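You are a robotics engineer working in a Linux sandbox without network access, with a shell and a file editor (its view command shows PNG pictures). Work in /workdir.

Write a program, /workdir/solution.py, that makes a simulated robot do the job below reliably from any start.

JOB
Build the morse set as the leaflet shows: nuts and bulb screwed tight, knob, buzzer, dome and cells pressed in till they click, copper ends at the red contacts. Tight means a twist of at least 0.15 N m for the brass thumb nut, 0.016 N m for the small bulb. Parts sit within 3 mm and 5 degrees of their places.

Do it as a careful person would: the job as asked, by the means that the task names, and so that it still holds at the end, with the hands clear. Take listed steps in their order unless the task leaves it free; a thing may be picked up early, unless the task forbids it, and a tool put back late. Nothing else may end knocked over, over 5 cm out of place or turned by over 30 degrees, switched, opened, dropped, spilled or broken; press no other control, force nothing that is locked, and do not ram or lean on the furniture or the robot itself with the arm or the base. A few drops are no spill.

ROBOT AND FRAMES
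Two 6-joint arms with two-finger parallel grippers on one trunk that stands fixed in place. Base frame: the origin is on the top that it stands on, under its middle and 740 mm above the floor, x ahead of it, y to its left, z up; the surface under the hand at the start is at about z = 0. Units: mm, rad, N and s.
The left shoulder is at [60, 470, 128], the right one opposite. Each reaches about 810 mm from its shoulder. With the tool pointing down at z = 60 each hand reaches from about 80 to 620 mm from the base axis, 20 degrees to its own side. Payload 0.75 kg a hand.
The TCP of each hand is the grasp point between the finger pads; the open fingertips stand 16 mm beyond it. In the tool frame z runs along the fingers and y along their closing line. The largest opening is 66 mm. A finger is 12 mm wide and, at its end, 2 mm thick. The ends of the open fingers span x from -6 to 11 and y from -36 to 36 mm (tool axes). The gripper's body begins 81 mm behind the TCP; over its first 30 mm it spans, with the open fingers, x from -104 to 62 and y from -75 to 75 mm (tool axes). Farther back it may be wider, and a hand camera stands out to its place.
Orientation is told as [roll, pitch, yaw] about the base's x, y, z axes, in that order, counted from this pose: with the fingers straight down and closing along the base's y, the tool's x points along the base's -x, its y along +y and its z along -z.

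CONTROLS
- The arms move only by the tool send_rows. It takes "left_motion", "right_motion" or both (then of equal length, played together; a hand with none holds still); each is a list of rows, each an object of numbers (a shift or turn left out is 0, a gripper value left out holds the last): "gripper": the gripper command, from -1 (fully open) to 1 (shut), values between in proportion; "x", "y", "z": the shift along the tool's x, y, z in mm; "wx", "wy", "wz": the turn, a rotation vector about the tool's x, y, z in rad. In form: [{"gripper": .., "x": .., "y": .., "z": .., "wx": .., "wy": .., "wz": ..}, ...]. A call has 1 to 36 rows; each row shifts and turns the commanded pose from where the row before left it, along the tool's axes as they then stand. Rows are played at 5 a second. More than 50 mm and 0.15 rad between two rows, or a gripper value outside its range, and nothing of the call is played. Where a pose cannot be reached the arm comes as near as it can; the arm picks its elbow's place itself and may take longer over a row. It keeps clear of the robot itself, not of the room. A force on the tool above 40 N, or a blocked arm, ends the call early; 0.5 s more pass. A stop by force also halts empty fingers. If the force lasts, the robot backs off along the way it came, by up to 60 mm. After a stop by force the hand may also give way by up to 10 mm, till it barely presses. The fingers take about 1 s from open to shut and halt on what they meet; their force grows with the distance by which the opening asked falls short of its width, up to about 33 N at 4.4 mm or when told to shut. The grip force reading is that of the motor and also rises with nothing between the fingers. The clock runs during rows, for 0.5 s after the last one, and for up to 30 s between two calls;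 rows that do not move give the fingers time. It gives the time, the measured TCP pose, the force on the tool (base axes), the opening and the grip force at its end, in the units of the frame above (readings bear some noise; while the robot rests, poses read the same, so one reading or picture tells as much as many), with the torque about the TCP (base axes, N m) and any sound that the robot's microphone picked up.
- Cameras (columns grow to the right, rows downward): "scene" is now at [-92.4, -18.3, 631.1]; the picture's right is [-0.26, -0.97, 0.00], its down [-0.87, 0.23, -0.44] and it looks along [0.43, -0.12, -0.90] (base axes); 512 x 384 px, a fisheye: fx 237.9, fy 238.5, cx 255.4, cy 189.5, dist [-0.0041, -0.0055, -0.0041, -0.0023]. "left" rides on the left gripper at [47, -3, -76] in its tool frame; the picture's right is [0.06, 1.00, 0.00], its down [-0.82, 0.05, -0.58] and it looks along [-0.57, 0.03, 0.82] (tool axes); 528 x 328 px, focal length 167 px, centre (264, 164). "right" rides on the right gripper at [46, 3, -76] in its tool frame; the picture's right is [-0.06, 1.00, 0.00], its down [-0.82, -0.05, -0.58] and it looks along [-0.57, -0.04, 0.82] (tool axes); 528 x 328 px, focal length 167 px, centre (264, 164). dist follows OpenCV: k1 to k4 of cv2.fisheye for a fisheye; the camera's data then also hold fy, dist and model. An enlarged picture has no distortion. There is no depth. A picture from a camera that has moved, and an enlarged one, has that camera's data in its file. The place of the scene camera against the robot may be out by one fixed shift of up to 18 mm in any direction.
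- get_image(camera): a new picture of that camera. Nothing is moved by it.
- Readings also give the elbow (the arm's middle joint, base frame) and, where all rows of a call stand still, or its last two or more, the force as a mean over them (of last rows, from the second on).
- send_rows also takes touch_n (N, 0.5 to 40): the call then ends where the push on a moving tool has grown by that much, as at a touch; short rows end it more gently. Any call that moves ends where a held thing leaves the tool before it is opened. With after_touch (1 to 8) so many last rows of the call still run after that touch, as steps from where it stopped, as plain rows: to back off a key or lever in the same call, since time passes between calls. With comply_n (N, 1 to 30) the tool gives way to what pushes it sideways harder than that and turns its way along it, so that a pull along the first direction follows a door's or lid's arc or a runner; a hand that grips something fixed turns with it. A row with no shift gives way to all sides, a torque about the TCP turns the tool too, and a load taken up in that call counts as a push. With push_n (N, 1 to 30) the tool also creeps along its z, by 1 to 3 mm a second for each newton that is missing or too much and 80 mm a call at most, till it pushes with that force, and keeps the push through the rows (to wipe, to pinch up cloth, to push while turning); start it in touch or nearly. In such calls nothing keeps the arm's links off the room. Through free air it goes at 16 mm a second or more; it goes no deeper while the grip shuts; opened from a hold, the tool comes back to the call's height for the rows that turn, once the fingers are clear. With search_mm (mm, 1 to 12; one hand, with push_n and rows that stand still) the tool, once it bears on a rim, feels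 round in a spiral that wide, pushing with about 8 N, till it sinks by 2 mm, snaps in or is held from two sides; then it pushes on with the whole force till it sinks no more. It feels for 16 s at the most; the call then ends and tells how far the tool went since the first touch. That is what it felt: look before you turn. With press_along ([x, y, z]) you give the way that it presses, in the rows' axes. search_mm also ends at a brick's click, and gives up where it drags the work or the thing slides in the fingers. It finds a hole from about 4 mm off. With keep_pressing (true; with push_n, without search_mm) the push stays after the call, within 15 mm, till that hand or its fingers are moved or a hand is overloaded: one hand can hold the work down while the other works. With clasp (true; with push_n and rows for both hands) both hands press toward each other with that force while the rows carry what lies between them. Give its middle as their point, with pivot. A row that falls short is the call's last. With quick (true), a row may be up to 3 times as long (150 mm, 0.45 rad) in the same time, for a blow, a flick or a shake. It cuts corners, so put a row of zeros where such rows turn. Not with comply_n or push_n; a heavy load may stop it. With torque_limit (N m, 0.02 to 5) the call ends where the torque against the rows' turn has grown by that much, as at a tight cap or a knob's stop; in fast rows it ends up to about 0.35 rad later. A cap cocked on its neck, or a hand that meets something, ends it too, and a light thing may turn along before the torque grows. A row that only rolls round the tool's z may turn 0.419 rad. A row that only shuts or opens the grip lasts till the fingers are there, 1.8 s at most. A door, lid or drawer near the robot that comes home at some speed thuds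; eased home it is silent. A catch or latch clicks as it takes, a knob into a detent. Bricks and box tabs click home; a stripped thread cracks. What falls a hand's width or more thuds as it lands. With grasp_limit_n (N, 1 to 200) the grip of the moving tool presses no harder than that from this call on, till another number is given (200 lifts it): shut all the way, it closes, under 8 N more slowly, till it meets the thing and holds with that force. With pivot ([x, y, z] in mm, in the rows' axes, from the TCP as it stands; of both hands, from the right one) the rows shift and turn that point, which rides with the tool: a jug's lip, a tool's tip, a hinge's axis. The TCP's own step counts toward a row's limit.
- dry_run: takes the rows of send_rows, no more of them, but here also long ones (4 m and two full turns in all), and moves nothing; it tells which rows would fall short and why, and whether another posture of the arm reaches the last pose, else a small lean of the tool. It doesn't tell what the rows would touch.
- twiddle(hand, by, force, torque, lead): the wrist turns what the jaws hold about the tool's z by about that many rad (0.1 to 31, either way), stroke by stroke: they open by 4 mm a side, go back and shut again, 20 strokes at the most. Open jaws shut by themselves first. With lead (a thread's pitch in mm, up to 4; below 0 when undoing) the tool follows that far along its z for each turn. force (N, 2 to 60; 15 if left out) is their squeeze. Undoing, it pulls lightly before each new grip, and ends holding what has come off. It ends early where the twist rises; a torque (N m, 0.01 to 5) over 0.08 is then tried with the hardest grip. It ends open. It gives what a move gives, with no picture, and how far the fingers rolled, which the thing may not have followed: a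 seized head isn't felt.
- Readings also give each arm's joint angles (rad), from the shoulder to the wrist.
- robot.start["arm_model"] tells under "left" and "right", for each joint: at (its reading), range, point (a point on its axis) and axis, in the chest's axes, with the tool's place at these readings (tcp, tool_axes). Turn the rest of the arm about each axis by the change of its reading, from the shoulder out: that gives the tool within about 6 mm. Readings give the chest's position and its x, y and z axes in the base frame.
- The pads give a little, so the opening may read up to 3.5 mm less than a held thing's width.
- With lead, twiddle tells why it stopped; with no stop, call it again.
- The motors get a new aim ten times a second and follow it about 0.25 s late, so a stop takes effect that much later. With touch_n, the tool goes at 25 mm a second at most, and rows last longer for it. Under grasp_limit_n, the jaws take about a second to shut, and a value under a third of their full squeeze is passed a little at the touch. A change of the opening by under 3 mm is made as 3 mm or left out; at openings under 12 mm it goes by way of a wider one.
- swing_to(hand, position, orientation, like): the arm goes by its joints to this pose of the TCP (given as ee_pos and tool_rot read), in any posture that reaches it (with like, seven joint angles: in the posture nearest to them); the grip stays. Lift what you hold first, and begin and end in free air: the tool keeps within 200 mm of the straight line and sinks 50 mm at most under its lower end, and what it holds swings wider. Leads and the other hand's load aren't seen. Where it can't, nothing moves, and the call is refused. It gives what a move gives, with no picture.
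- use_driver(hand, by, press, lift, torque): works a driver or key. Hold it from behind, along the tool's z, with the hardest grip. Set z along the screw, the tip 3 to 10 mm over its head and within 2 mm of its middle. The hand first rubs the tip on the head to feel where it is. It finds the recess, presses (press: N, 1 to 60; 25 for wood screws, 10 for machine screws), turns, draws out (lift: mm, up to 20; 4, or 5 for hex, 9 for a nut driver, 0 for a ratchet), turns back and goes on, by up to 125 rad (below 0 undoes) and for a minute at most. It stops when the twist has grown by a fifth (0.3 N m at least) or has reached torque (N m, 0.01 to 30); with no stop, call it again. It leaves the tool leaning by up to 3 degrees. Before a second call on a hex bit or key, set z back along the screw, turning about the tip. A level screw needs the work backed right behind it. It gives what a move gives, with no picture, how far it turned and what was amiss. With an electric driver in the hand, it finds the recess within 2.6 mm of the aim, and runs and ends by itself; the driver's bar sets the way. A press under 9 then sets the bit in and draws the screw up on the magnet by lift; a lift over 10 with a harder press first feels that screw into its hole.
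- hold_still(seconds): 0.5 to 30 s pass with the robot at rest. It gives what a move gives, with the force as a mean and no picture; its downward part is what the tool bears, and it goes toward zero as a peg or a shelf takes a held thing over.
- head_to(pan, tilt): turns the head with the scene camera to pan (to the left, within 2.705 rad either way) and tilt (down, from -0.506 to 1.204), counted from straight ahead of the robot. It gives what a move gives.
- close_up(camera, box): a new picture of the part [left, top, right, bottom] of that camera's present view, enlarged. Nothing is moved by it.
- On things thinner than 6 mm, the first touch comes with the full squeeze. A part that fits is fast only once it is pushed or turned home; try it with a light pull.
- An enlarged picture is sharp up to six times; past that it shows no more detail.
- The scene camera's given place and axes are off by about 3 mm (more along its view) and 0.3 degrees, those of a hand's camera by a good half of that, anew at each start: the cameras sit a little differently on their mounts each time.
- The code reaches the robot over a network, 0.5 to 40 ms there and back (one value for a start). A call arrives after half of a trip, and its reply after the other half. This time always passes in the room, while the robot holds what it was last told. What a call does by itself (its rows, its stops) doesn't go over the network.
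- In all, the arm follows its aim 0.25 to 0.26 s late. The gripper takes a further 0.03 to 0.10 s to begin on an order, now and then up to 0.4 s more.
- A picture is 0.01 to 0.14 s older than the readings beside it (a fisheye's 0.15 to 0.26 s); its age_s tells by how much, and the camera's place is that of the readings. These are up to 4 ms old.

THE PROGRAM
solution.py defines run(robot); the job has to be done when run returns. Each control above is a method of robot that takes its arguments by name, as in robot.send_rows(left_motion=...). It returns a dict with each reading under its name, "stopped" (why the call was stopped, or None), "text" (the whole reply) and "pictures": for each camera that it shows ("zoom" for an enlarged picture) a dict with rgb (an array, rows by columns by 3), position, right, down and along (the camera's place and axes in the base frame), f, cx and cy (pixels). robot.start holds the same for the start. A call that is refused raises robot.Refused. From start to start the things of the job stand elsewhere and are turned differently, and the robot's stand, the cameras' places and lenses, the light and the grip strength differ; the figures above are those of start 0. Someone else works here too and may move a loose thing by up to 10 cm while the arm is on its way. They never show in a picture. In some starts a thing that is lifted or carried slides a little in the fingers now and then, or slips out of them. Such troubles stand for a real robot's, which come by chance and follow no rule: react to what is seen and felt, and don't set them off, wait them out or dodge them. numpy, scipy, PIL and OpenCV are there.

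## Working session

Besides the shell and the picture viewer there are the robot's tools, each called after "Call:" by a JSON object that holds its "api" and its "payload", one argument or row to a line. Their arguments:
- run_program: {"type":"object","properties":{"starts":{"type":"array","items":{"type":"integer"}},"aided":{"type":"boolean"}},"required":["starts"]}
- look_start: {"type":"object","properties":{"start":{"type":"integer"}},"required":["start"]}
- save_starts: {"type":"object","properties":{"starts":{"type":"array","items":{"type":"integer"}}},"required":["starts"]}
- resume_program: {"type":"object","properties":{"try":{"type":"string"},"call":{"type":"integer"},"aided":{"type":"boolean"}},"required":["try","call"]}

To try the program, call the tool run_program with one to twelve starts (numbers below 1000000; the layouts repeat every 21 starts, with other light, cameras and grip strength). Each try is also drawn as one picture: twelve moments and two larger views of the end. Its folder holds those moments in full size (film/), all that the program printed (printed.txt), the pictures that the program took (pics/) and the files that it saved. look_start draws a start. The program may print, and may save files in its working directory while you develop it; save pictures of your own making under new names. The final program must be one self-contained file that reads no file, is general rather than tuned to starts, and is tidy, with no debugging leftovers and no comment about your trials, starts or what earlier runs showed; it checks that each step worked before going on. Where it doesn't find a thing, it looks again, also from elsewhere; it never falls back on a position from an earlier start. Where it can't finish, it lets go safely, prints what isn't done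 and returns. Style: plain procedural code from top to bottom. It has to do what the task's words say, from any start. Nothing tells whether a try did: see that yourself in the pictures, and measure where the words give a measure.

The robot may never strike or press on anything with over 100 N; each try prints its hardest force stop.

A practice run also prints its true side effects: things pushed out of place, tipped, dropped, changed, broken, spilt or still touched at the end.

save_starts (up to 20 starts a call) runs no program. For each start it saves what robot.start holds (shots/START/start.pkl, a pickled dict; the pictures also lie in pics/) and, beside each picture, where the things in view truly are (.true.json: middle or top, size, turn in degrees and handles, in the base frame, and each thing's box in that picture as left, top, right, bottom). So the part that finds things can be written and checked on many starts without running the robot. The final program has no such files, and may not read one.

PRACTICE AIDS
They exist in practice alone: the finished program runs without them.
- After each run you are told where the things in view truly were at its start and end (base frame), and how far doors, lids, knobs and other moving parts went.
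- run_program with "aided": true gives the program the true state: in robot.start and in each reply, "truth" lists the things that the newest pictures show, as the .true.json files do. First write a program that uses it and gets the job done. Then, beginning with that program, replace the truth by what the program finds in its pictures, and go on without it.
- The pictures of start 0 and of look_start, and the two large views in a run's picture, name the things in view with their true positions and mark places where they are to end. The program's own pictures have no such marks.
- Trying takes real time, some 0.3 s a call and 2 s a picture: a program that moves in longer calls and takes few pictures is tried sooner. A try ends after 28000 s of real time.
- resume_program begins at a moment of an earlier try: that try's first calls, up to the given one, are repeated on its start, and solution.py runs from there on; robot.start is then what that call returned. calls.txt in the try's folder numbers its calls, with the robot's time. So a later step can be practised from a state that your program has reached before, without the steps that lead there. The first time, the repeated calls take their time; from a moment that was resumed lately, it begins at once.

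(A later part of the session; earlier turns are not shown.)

View /workdir/tmp/a.png

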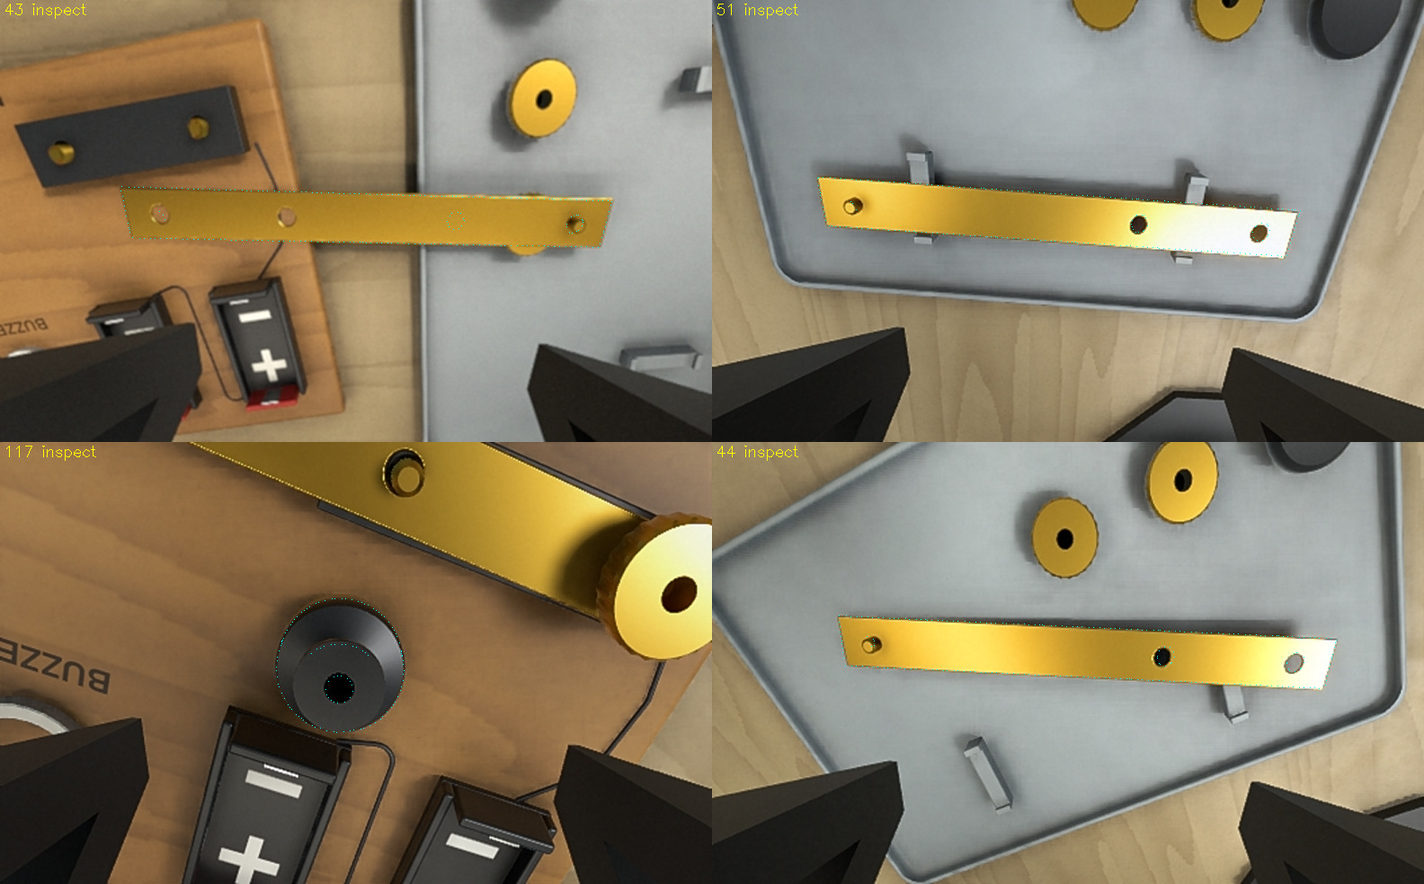

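```bash
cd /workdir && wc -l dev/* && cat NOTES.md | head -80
```

```text
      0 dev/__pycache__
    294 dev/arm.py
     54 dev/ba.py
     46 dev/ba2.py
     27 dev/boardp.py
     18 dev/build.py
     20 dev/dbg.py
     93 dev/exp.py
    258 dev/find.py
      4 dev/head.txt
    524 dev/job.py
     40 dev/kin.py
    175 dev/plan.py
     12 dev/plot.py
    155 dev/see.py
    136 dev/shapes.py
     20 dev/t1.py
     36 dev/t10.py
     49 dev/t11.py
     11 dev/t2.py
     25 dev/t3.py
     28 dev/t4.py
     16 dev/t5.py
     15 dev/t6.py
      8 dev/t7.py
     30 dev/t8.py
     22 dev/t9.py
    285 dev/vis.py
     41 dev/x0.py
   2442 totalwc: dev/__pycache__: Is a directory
```

```bash
cd /workdir && cat dev/build.py && cat dev/head.txt && cat dev/vis.py && cat dev/shapes.py
```

```text
"""python dev/build.py [dev]: writes /workdir/solution.py from the modules (dev: keeps logging)."""
import re, sys
dev = 'dev' in sys.argv[1:]
HEAD = open('/workdir/dev/head.txt').read()
out = []
for name in 'vis shapes arm see find plan job'.split():
    text = open('/workdir/dev/%s.py' % name).read()
    text = re.sub(r'^from (vis|shapes|arm|see|find|plan) import \*\n', '', text, flags=re.M)
    if not dev:
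        text = re.sub(r'^# DEV\n.*?^# END\n?', '', text, flags=re.M | re.S)
        text = re.sub(r'^.*# DEV\n', '', text, flags=re.M)
        text = re.sub(r'^ *(note|snap|trace)\(.*\n', '', text, flags=re.M)
        text = text.replace('Refused as refusal:\n        return', 'Refused:\n        return')
    out.append(text.strip('\n'))
text = HEAD + '\n\n\n'.join(out) + '\n'
compile(text, 'solution.py', 'exec')
open('/workdir/solution.py', 'w').write(text)
print(len(text.split('\n')), 'lines')
"""Builds the morse set in the leaflet's order.

The head's camera finds the board and the parts; the hands' cameras measure them closely by fitting edge models.
Every part is picked up, sighted over its seat, lowered, pressed or screwed home, and checked."""
import numpy as np
import cv2
from scipy.optimize import linprog
from scipy.spatial import ConvexHull
from scipy.spatial.transform import Rotation


# ---------------------------------------------------------------- poses

def pose(position=(0, 0, 0), rotation=None):
    T = np.eye(4)
    T[:3, 3] = position
    if rotation is not None:
        T[:3, :3] = rotation if np.ndim(rotation) == 2 else Rotation.from_rotvec(rotation).as_matrix()
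    return T


def inverse(T):
    return pose(-T[:3, :3].T @ T[:3, 3], T[:3, :3].T)


def apply(T, points):
    return np.asarray(points, float) @ T[:3, :3].T + T[:3, 3]


def nudged(T, step):
    """The pose after a shift and a turn (six numbers) along its own axes."""
    return T @ pose(step[:3], step[3:])


def gap(A, B):
    """The step that takes pose A to pose B."""
    D = inverse(A) @ B
    return np.r_[D[:3, 3], Rotation.from_matrix(D[:3, :3]).as_rotvec()]


def carried(T):
    """Turns a small step of one frame into the step of a frame that is fixed to it at T."""
    back = T[:3, :3].T
    return np.block([[back, back @ np.cross(np.eye(3), T[:3, 3]).T], [np.zeros((3, 3)), back]])


def unit(v):
    v = np.asarray(v, float)
    return v / np.maximum(np.linalg.norm(v, axis=-1, keepdims=True), 1e-12)


def camera_pose(picture):
    axes = np.column_stack([picture['right'], picture['down'], picture['along']])
    return pose(picture['position'], Rotation.from_matrix(axes).as_matrix())


# ---------------------------------------------------------------- shapes made of convex solids

COLOURS = {'wood': (178, 127, 72), 'table': (168, 148, 108), 'grey': (152, 154, 153), 'brass': (180, 136, 36),
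           'dark': (55, 54, 52), 'black': (15, 15, 15), 'white': (220, 214, 202), 'red': (168, 35, 31),
           'green': (55, 95, 52), 'blue': (44, 70, 126), 'copper': (160, 94, 54), 'glass': (210, 204, 186),
           'any': (0, 0, 0)}
MATERIALS = list(COLOURS)
PALETTE = np.array(list(COLOURS.values()), float)
ANY, BRASS, DARK, BLACK, GLASS, WHITE = map(MATERIALS.index, ('any', 'brass', 'dark', 'black', 'glass', 'white'))


def solid(material, corners, trust=1.0, creases=False):
    """A convex solid with its faces and with points all along its edges."""
    corners = np.asarray(corners, float)
    hull = ConvexHull(corners)
    planes = hull.equations
    pairs = [(a, b) for a in range(len(planes)) for b in hull.neighbors[a]
             if a < b and planes[a, :3] @ planes[b, :3] < 1 - 1e-7]
    ends = np.array([sorted(set(hull.simplices[a]) & set(hull.simplices[b])) for a, b in pairs])
    order = np.lexsort(ends.T)
    ends, pairs = ends[order], np.array(pairs)[order]
    start, span = corners[ends[:, 0]], corners[ends[:, 1]] - corners[ends[:, 0]]
    count = np.ceil(np.linalg.norm(span, axis=1) / 0.937).astype(int)
    edge = np.repeat(np.arange(len(ends)), count)
    part = np.concatenate([(np.arange(n) + 0.5) / n for n in count])
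    normals = planes[pairs[edge]][:, :, :3]
    middle = (corners.min(0) + corners.max(0)) / 2
    return {'material': MATERIALS.index(material), 'trust': trust, 'planes': np.unique(planes.round(6), axis=0),
            'middle': middle, 'radius': np.linalg.norm(corners - middle, axis=1).max(), 'corners': corners,
            'points': start[edge] + part[:, None] * span[edge], 'tangents': unit(span)[edge], 'normals': normals,
            'sharp': creases & ((normals[:, 0] * normals[:, 1]).sum(1) < 0.75)}


def box(material, xs, ys, zs, **options):
    return solid(material, [(x, y, z) for x in xs for y in ys for z in zs], **options)


def lathe(material, profile, at=(0, 0), sides=40, **options):
    """A turned solid about an upright axis; the profile lists (radius, height)."""
    turn = np.arange(sides) * 2 * np.pi / sides
    grow = 2 / (1 + np.cos(np.pi / sides))
    return solid(material, [(at[0] + grow * r * np.cos(a), at[1] + grow * r * np.sin(a), z)
                            for r, z in profile for a in turn], **options)


def disc(material, radius, z, at=(0, 0), **options):
    return lathe(material, [(radius, z - 0.02), (radius, z + 0.02)], at, **options)


def wire(material, path, z, radius):
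    solids = []
    for a, b in zip(path, path[1:]):
        side = unit([a[1] - b[1], b[0] - a[0], 0])
        ring = [radius * (np.cos(t) * side + (0, 0, np.sin(t))) for t in np.arange(8) * np.pi / 4]
        solids.append(solid(material, [np.r_[end, z] + r for end in (a, b) for r in ring]))
    return solids


def placed(shape, T, trust):
    """The shape at this pose, as a piece of a larger shape."""
    return [solid(MATERIALS[s['material']], apply(T, s['corners']), trust * s['trust'], s['sharp'].any()) for s in shape]


def corners_of(shape, T):
    return apply(T, np.concatenate([s['corners'] for s in shape]))


def middle_of(shape, T):
    corners = corners_of(shape, np.eye(4))
    return apply(T, (corners.min(0) + corners.max(0)) / 2)


def cast_rays(bodies, rays):
    """For rays from the camera: depth, material and solid of the first hit among (shape, pose) pairs."""
    depth = np.full(len(rays), np.inf)
    material = np.full(len(rays), ANY)
    owner = np.full(len(rays), -1)
    for shape, T in bodies:
        eye, way = inverse(T)[:3, 3], rays @ T[:3, :3]
        heading = unit(way)
        for s in shape:
            to = s['middle'] - eye
            near = np.flatnonzero(to @ to - (heading @ to) ** 2 < s['radius'] ** 2)
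            if not len(near):
                continue
            slope = way[near] @ s['planes'][:, :3].T
            slope[np.abs(slope) < 1e-12] = 1e-12
            t = -(s['planes'][:, :3] @ eye + s['planes'][:, 3]) / slope
            enter, leave = np.where(slope < 0, t, 0).max(1), np.where(slope > 0, t, np.inf).min(1)
            hit = (enter < leave) & (enter < depth[near])
            depth[near[hit]], material[near[hit]], owner[near[hit]] = enter[hit], s['material'], id(s)
    return depth, material, owner


# ---------------------------------------------------------------- fitting a shape to pictures

def project(picture, points):
    return picture['f'] * points[..., :2] / np.maximum(points[..., 2:], 1e-6) + (picture['cx'], picture['cy'])


def rays_at(picture, pixels):
    flat = (np.asarray(pixels, float) - (picture['cx'], picture['cy'])) / picture['f']
    return np.concatenate([flat, np.ones_like(flat[..., :1])], -1)


def colours_at(picture, pixels):
    if 'smooth' not in picture:
        picture['smooth'] = cv2.GaussianBlur(picture['rgb'].astype(np.float32), (0, 0), 0.6)
    return cv2.remap(picture['smooth'], (pixels - 0.5).astype(np.float32), None, cv2.INTER_LINEAR,
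                     borderMode=cv2.BORDER_REPLICATE)


def contrast(a, b):
    """The step from colour a to colour b, as brightness and two hues, whatever the light."""
    return (b - a) / (a + b + 30) @ np.array([[0.33, 1, -0.5], [0.34, 0, 1], [0.33, -1, -0.5]], np.float32)


def outline(picture, shape, T, others=(), spacing=4.0):
    """Points on the shape's edges that this picture should show, with the colour step across each."""
    eye = inverse(T)[:3, 3]
    chosen = []
    for number, s in enumerate(shape):
        if s['trust'] > 0:
            facing = np.einsum('nij,nj->ni', s['normals'], eye - s['points']) > 0
            keep = np.flatnonzero((facing[:, 0] != facing[:, 1]) | (s['sharp'] & facing[:, 0]))
            chosen.append(np.column_stack([s['points'][keep], s['tangents'][keep],
                                           np.tile((number, s['trust']), (len(keep), 1)), keep]))
    chosen = np.concatenate(chosen)
    seen = apply(T, chosen[:, :3])
    pixels = project(picture, seen)
    along = project(picture, seen + 0.1 * chosen[:, 3:6] @ T[:3, :3].T) - pixels
    size = picture['rgb'].shape[1::-1]
    keep = np.flatnonzero((seen[:, 2] > 15) & (pixels > 4).all(1) & (pixels < np.subtract(size, 4)).all(1)
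                          & (np.linalg.norm(along, axis=1) > 0.02 * picture['f'] / np.abs(seen[:, 2])))
    across = unit(along)[:, ::-1] * (1, -1)
    cells = np.column_stack([pixels // spacing, chosen[:, 6], chosen[:, 2] // 1.5])[keep]
    keep = keep[np.unique(cells, axis=0, return_index=True)[1]]
    chosen, seen, pixels, across = chosen[keep], seen[keep], pixels[keep], across[keep]
    reach = np.maximum(1.0, 0.25 * picture['f'] / seen[:, 2:]) * across
    rays = rays_at(picture, np.concatenate([pixels - reach, pixels + reach, pixels]))
    depth, material, owner = (v.reshape(3, -1) for v in cast_rays([(shape, T), *others], rays))
    own = owner[:2] == np.array([id(s) for s in shape])[chosen[:, 6].astype(int)]
    alike = material[0] == material[1]
    keep = own.any(0) & (depth[2] > seen[:, 2] - 1.0) & (own.all(0) | ~alike)
    step = contrast(PALETTE[material[0]], PALETTE[material[1]])
    step[(material[:2] == BRASS).any(0), 0] *= 0.4
    step[alike | np.isin(material[:2], (ANY, GLASS)).any(0)] = 0
    return {'points': chosen[keep, :3], 'pixels': pixels[keep], 'across': across[keep], 'step': unit(step[keep]),
            'trust': chosen[keep, 7] * np.where(alike[keep], 0.5, 1), 'solid': chosen[keep, 6].astype(int),
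            'index': chosen[keep, 8].astype(int), 'depth': seen[keep, 2]}


def edge_strength(change, step):
    expected = step.any(-1)
    return np.where(expected, (change * step).sum(-1), np.linalg.norm(change, axis=-1))


def find_edges(picture, marks, reach):
    """For each outline point: how far across the picture's edge lies (pixels), and how clear it is."""
    offsets = np.arange(-np.ceil(reach) - 3, np.ceil(reach) + 3.1, 0.5)
    line = marks['pixels'][:, None] + offsets[:, None] * marks['across'][:, None]
    side = marks['across'][:, None, ::-1] * (1, -1)
    profile = sum(colours_at(picture, line + k * side) for k in (-1, 0, 1)) / 3
    before, after = profile[:, :-4], profile[:, 4:]
    strength = edge_strength(contrast(before, after), marks['step'][:, None])
    steep = strength * (before + after + 30).mean(-1)
    offsets = offsets[2:-2]
    peak = (steep[:, 1:-1] >= steep[:, :-2]) & (steep[:, 1:-1] > steep[:, 2:])
    merit = peak * np.tanh(strength[:, 1:-1] / 0.25) * np.exp(-0.7 * (offsets[1:-1] / reach) ** 2)
    best, row = merit.argmax(1) + 1, np.arange(len(merit))
    low, mid, high = (steep[row, best + k] for k in (-1, 0, 1))
    shift = offsets[best] + 0.25 * np.clip((high - low) / np.maximum(2 * mid - low - high, 1e-6), -1, 1)
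    return shift, np.clip((strength[row, best] - 0.025) / 0.08, 0, 1) * (merit.max(1) > 0)


def edge_slopes(picture, marks, T):
    """How each outline point moves across its edge for each of the six steps of the pose."""
    seen = apply(T, marks['points'])
    lean = -(marks['across'] * seen[:, :2]).sum(1) / seen[:, 2]
    pull = (np.column_stack([marks['across'], lean]) * picture['f'] / seen[:, 2:]) @ T[:3, :3]
    return np.column_stack([pull, np.cross(marks['points'], pull)])


def fit_shape(pictures, shape, guess, spread, others=(), reaches=(4, 2, 1, 0.6, 0.6), start=None):
    """Fits a shape's pose in the camera's frame to pictures from one place.

    spread is the covariance of the guess; reaches are the search widths in mm.
    Gives the pose, the share of its outline that was found, and the fit's information matrix."""
    T = guess if start is None else start
    prior = np.linalg.inv(spread)
    share, information = 0.0, np.zeros((6, 6))
    for reach in reaches:
        slopes, shifts, weights, noise, width, trust = [], [], [], [], [], []
        for picture in pictures:
            marks = outline(picture, shape, T, others)
            if len(marks['points']):
                scale = picture['f'] / marks['depth']
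                pixels = max(1.5, reach * np.median(scale))
                shift, clear = find_edges(picture, marks, pixels)
                slopes.append(edge_slopes(picture, marks, T))
                shifts.append(shift)
                weights.append(clear * marks['trust'])
                trust.append(marks['trust'])
                noise.append(np.hypot(0.45, 0.12 * scale))
                width.append(np.full(len(shift), pixels))
        if not slopes:
            return T, 0.0, information
        J, shift, weight, noise, width, trust = map(np.concatenate, (slopes, shifts, weights, noise, width, trust))
        step, offset = np.zeros(6), gap(guess, T)
        for soften in (1.0, 0.7, 0.5, 0.35, 0.25, 0.2):
            scale = np.maximum(noise, soften * width)
            w = weight / (1 + ((shift - J @ step) / scale) ** 2) ** 2 / (2 * np.maximum(noise, 0.1 * width)) ** 2
            information = J.T @ (w[:, None] * J)
            step = np.linalg.solve(information + prior, J.T @ (w * shift) - prior @ offset)
        share = ((weight > 0.3 * trust) * trust * (np.abs(shift - J @ step) < 2.2 * noise)).sum() / trust.sum()
        T = nudged(T, step)
    return T, share, information


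def slide_shape(picture, shape, T, reach, others=(), stride=1.5):
    """The pose after the shift across the view, of up to reach pixels, that fits best; and its score."""
    marks = outline(picture, shape, T, others)
    if len(marks['points']) < 8:
        return T, 0.0
    some = np.linspace(0, len(marks['points']) - 1, min(250, len(marks['points']))).astype(int)
    grid = np.arange(-reach, reach + 0.1, stride)
    shifts = np.stack(np.meshgrid(grid, grid), -1).reshape(-1, 2)
    at, across = marks['pixels'][some, None] + shifts, 1.3 * stride * marks['across'][some, None]
    change = contrast(colours_at(picture, at - across), colours_at(picture, at + across))
    score = marks['trust'][some] @ np.tanh(edge_strength(change, marks['step'][some, None]) / 0.2)
    middle = marks['pixels'][some].mean(0)
    turn = np.cross(unit(rays_at(picture, middle)), unit(rays_at(picture, middle + shifts[score.argmax()])))
    return pose(rotation=turn) @ T, score.max() / marks['trust'][some].sum()
from vis import *

# ---------------------------------------------------------------- the kit (mm; the board's x runs right, y ahead)

BOARD_TOP, TRAY_FLOOR, STRIP_REST = 18.0, 4.0, 16.0
STUDS = [(-95, -55), (-40, -55)]
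POST, RING, SOCKET = (85, -55), (28, 40), (92, 40)
HOLDERS = [(-92, 35), (-34, 35)]


def board_shape():
    top = BOARD_TOP
    shape = [box('wood', (-124.2, 124.2), (-84.15, 84.15), (0, top - 0.5), trust=0.3),
             box('wood', (-123.2, 123.2), (-83.2, 83.2), (1, top), trust=0),
             lathe('brass', [(4.86, top), (4.86, 26.8), (4.06, 27.6)], POST, 20),
             lathe('white', [(18.9, top), (18.9, 24.05)], RING), disc('any', 15.32, 24.05, RING),
             lathe('white', [(19.87, top), (19.87, 21.8)], SOCKET),
             lathe('brass', [(11.55, 21.8), (11.55, 30.3)], SOCKET, creases=True), disc('any', 5.08, 30.3, SOCKET)]
    shape += [lathe('brass', [(2.87, top), (2.87, 36.85), (2.07, 37.65)], stud, 20) for stud in STUDS]
    for x, y in HOLDERS:
        floor, paint = 21.25, (21.25, 21.35)
        shape += [box('dark', (x - 16.3, x + 16.3), (y - 28.75, y + 28.75), (top, floor), trust=0.5),
                  box('white', (x - 8.57, x + 8.57), (y + 11.35, y + 15.55), paint),
                  box('white', (x - 2.1, x + 2.1), (y + 4.88, y + 22.02), paint),
                  box('white', (x - 7.37, x + 7.37), (y - 14.65, y - 10.9), paint)]
        for side, end in ((-1, 'dark'), (1, 'red')):
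            shape += [box('dark', (x + side * 13.65, x + side * 16.38), (y - 28.65, y + 28.65), (floor, 28.4), trust=0.5),
                      box(end, (x - 12.6, x + 12.6), (y + side * 25.9, y + side * 28.8), (floor, 38.8), trust=0.5)]
    for material, path in [('dark', [(-98, 6), (-113, -8), (-116, -30), (-112, -47)]),
                           ('dark', [(-63.9, 62), (-62.2, 9)]),
                           ('red', [(-9, 73.9), (24, 72.2)]), ('red', [(29, 72), (88, 73.9)]),
                           ('red', [(28, 60), (27.9, 69)]), ('red', [(92, 61), (91.9, 70)]),
                           ('green', [(43.5, 29.4), (58, 12), (60, -30), (81.5, -51.5)]),
                           ('green', [(75.4, 29), (66, 12), (61, -6.1)])]:
        shape += wire(material, path, top + 0.78, 0.72)
    return shape


def tray_shape(x, y):
    shape = [box('grey', (-x, x), (-y, y), (0, TRAY_FLOOR))]
    for side in (-1, 1):
        shape += [box('grey', (-x, x), (side * y, side * (y - 3)), (TRAY_FLOOR, 13)),
                  box('grey', (side * x, side * (x - 3)), (-y, y), (TRAY_FLOOR, 13))]
    return shape


def finger_shape(opening):
    """Both fingers in the tool's frame: the wedges that are fitted, and their roots, which only hide things."""
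    wedge = [(x, y, 16) for x in (-1.1, 8.9) for y in (-0.08, 1.4)] + [(x, y, -24) for x in (-15.6, 17) for y in (4, 18.8)]
    root = [(x, y, z) for x, z, inner, outer in [(-17, -24, 4, 19), (18, -24, 4, 19), (-29, -52, 6, 27), (25, -36, 5, 26),
                                                 (32, -48, 5, 25), (32, -58, 5, 25), (20, -74, 6, 25), (-20, -74, 6, 25)]
            for y in (inner, outer)]
    return [solid(material, (np.array(corners) + (0, opening / 2, 0)) * (1, side, 1), trust=trust)
            for side in (-1, 1) for material, corners, trust in (('dark', wedge, 1), ('any', root, 0))]


def lying(material, profile, **options):
    """A turned solid about the x axis; the profile lists (radius, x)."""
    return solid(material, [(x, r * np.cos(a), r * np.sin(a)) for r, x in profile for a in np.arange(40) * np.pi / 20],
                 **options)


BOARD = board_shape()
UNDER_BOARD = [box('table', (-135, 135), (-95, 95), (-1, 0), trust=0)]
TABLE_TOP = [box('table', (-1000, 1000), (-1000, 1000), (-50, 0), trust=0)]
KEY_TRAY = tray_shape(134, 84) + [box('grey', (x - 4, x + 4), ys, (TRAY_FLOOR, top), trust=0) for x in (-60, 60)
                                  for ys, top in (((22, 25), 19), ((25, 55), STRIP_REST), ((55, 58), 19))]
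LAMP_TRAY = (tray_shape(109, 84) + [box('grey', (30, 70), (y - 1.5, y + 1.5), (TRAY_FLOOR, 11), trust=0) for y in (-50, -20, 20, 50)]
             + [lathe('grey', [(1.6, TRAY_FLOOR), (1.6, 13)], (7.6 * np.cos(a) - 70, 7.6 * np.sin(a)), 6, trust=0)
                for a in np.arange(10) * np.pi / 5])
GRIPPER_BODY = [box('any', (-104, 62), (-75, 75), (-130, -81), trust=0), box('any', (-50, 50), (-50, 50), (-240, -130), trust=0)]
ROBOT_FEET = [((0, 0), 45)] + [((x, y), radius) for x, radius in ((60, 120), (-40, 70)) for y in (-470, 470)]
LEAFLET = [solid('any', [(x, y, z) for x, z in ((0, 0), (134, 265), (193, 0)) for y in (-300, 300)], trust=0)]
LEAFLET_FOOT = [box('grey', (0, 24), (-210, 210), (0, 1)), box('table', (-14, 0), (-210, 210), (0, 1))]
SHAPES = {
    'spacer': [box('dark', (-42.35, 42.35), (-10.95, 10.95), (0, 11.9), creases=True)]
              + [disc('black', 3.65, 11.9, (x, 0), sides=24) for x in (-27.5, 27.5)],
    'strip': [box('brass', (-104.8, 104.8), (-9.7, 9.7), (0.3, 1)),
              lathe('brass', [(2.7, 1), (2.7, 9.4), (2.1, 10)], (90, 0), 20, creases=True)]
             + [disc('any', 3.68, 1, (x, 0), sides=24, trust=3) for x in (-90, -35)],
    'nut': [lathe('brass', [(12.25, 4.5), (12.22, 14.5)], creases=True), disc('black', 2.95, 14.5, sides=24),
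            lathe('brass', [(7.3, 0.1), (7.3, 4.5)], sides=24), disc('any', 7.4, 0.03), disc('black', 3.05, 0, sides=24)],
    'knob': [lathe('dark', [(9.85, 0), (9.85, 1.5), (7.5, 6)], trust=0.3, creases=True), disc('black', 3, 0, sides=24),
             lathe('dark', [(7.5, 6), (7.5, 11)], sides=24, trust=0.3), disc('dark', 13.62, 21.2, trust=2),
             lathe('dark', [(13.2, 10.4), (14.85, 12), (14.85, 19), (13.5, 21.1)], trust=0.15)],
    'buzzer': [lathe('dark', [(14.92, 0), (14.92, 18.5), (13.75, 19.6)]), disc('white', 11.03, 19.6),
               disc('dark', 9.4, 19.63), disc('brass', 3.2, 19.66, sides=20)],
    'bulb': [lathe('glass', [(4.8, 13), (6.55, 15), (6.55, 26.3), (6, 27.5), (3, 30)], sides=24),
             disc('any', 3.05, 30, sides=24, trust=0.4),
             lathe('any', [(2, 0), (4.5, 2.4), (4.5, 13)], sides=24, trust=0.3)],
    'dome': [lathe('red', [(14.66, 0), (14.66, 28.3), (13.6, 32.3), (10.9, 35.2), (6, 37.5), (2, 38)])],
    'cell': [lying('blue', [(12.2, -24.4), (12.88, -23.7), (12.88, 10.7)]),
             lying('copper', [(12.88, 10.7), (12.88, 22.35), (12.2, 23.05)]),
             lying('grey', [(3.3, 23.05), (3.3, 25.2)], trust=0.3)]}


# Where each part belongs on the board, in the leaflet's order.
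SEATS = {'spacer': pose((-67.5, -55, BOARD_TOP)), 'strip': pose((-5, -55, 30)),
         'nut 1': pose((*STUDS[0], 31)), 'nut 2': pose((*STUDS[1], 31)), 'knob': pose((*POST, 31)),
         'buzzer': pose((*RING, BOARD_TOP)), 'bulb': pose((*SOCKET, 21.8)), 'dome': pose((*SOCKET, 21.8)),
         'cell 1': pose((*HOLDERS[0], 34.1), (0, 0, np.pi / 2)), 'cell 2': pose((*HOLDERS[1], 34.1), (0, 0, np.pi / 2))}

# alike: in how many turns it looks the same; turn step: of the search for it (degrees);
# tips, along: where the fingertips take it; aside: from the hand's roll axis; open, width, squeeze: the fingers;
# entry, stop: how far above its seat it first meets the board, and where it comes to bear; fix: what makes it fast;
# yaw: how the hand is best turned over the seat.
COLUMNS = ('alike', 'turn step', 'tips', 'along', 'aside', 'open', 'width', 'squeeze', 'entry', 'stop', 'fix', 'yaw')
PARTS = {sort: dict(zip(COLUMNS, values)) for sort, values in {
    'spacer': (2, 10, 3, 0, 3.5, 44, 20.8, 200, 19.7, 0, None, 0),
    'strip': (1, 3, -7, -6, 3.5, 40, 18.9, 200, 7.7, 0, None, 0),
    'nut': (12, 360, 6.5, 0, 1.5, 40, 24.1, 200, 6.7, 5.5, 'screw', 1),
    'knob': (12, 360, 12.5, 0, 3, 46, 28.5, 200, 9, 2, 'press', -1),
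    'buzzer': (12, 360, 9, 0, 3, 46, 28.5, 200, 6, 1.5, 'press', 0),
    'bulb': (12, 360, 18, 0, 1.5, 30, 12.2, 13, 8.5, 5.5, 'screw', 1),
    'dome': (12, 360, 18, 0, 3, 46, 28.2, 200, 30, 2, 'press', 0),
    'cell': (1, 15, -2.5, 0, 2.5, 42, 24.5, 200, 17.6, 8.5, 'press', 0)}.items()}
ROUND = ('nut', 'knob', 'buzzer', 'bulb', 'dome')
# Further grips, for a part that lies awkwardly: the point between the pads, the hand's turns about the part's x and z
# (degrees), and the part's width there.
OTHER_GRIPS = {'spacer': [(*grip, 0, width) for x in (-25, 0, 25)
                          for *grip, width in (((x, 0, 9), 0, 20.8), ((x, 3, 6), -90, 11))],
               'strip': [((x, 0, z), 0, 0, 18.9) for x in (-60, -30, -6, 25, 55) for z in (-4, 0.5)] + [((90, 0, 5), 0, 90, 4.5)],
               'cell': [((x, 0, z), 0, 0, 24) for x in (-12, 0, 12) for z in (0.5, 7)] + [((0, 0, 3), 0, 90, 48.5)],
               'nut': [((0, 0, 7), 90, 0, 14)], 'knob': [((0, 0, 10.6), 90, 0, 20.5)], 'buzzer': [((0, 0, 10), 90, 0, 19)],
               'bulb': [((0, 0, 8), 0, 0, 8.5)], 'dome': [((0, 0, z), 0, 0, 28.2) for z in (7, 14)]}
# How a part may lie once it has fallen, as heading, pitch and roll (degrees).
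ANY_TILT = [(turn, tilt, 0) for tilt, step in ((0, 360), (30, 45), (60, 30), (90, 20), (120, 30), (150, 45), (180, 360))
            for turn in range(0, 360, step)]
TUMBLES = {'spacer': [(turn, tilt, roll) for turn in (-8, 0, 8) for tilt in (-20, 0, 20) for roll in (-25, 0, 25, 90)],
           'strip': [(turn, tilt, roll) for turn in (0, 180) for tilt in (-7, 0, 7) for roll in (-20, 0, 20)],
           'cell': [(turn + end, tilt, 0) for turn in (-12, 0, 12) for end in (0, 180) for tilt in (-20, 0, 20)]}
# The pitches and rolls (degrees) in which a part is at rest on a flat top.
STANCES = {'spacer': [(0, 0), (0, 90)], 'strip': [(0, 0)], 'nut': [(0, 0), (41, 0), (90, 0), (180, 0)],
           'knob': [(0, 0), (61, 0), (90, 0), (180, 0)], 'buzzer': [(0, 0), (90, 0), (180, 0)],
           'bulb': [(0, 0), (90, 0), (180, 0)], 'dome': [(0, 0), (90, 0)], 'cell': [(0, 0)]}
NUT_TWIST, BULB_TWIST = 0.26, 0.07  # the wrist's twist (N m), its own friction included, that shows them to be tight
```

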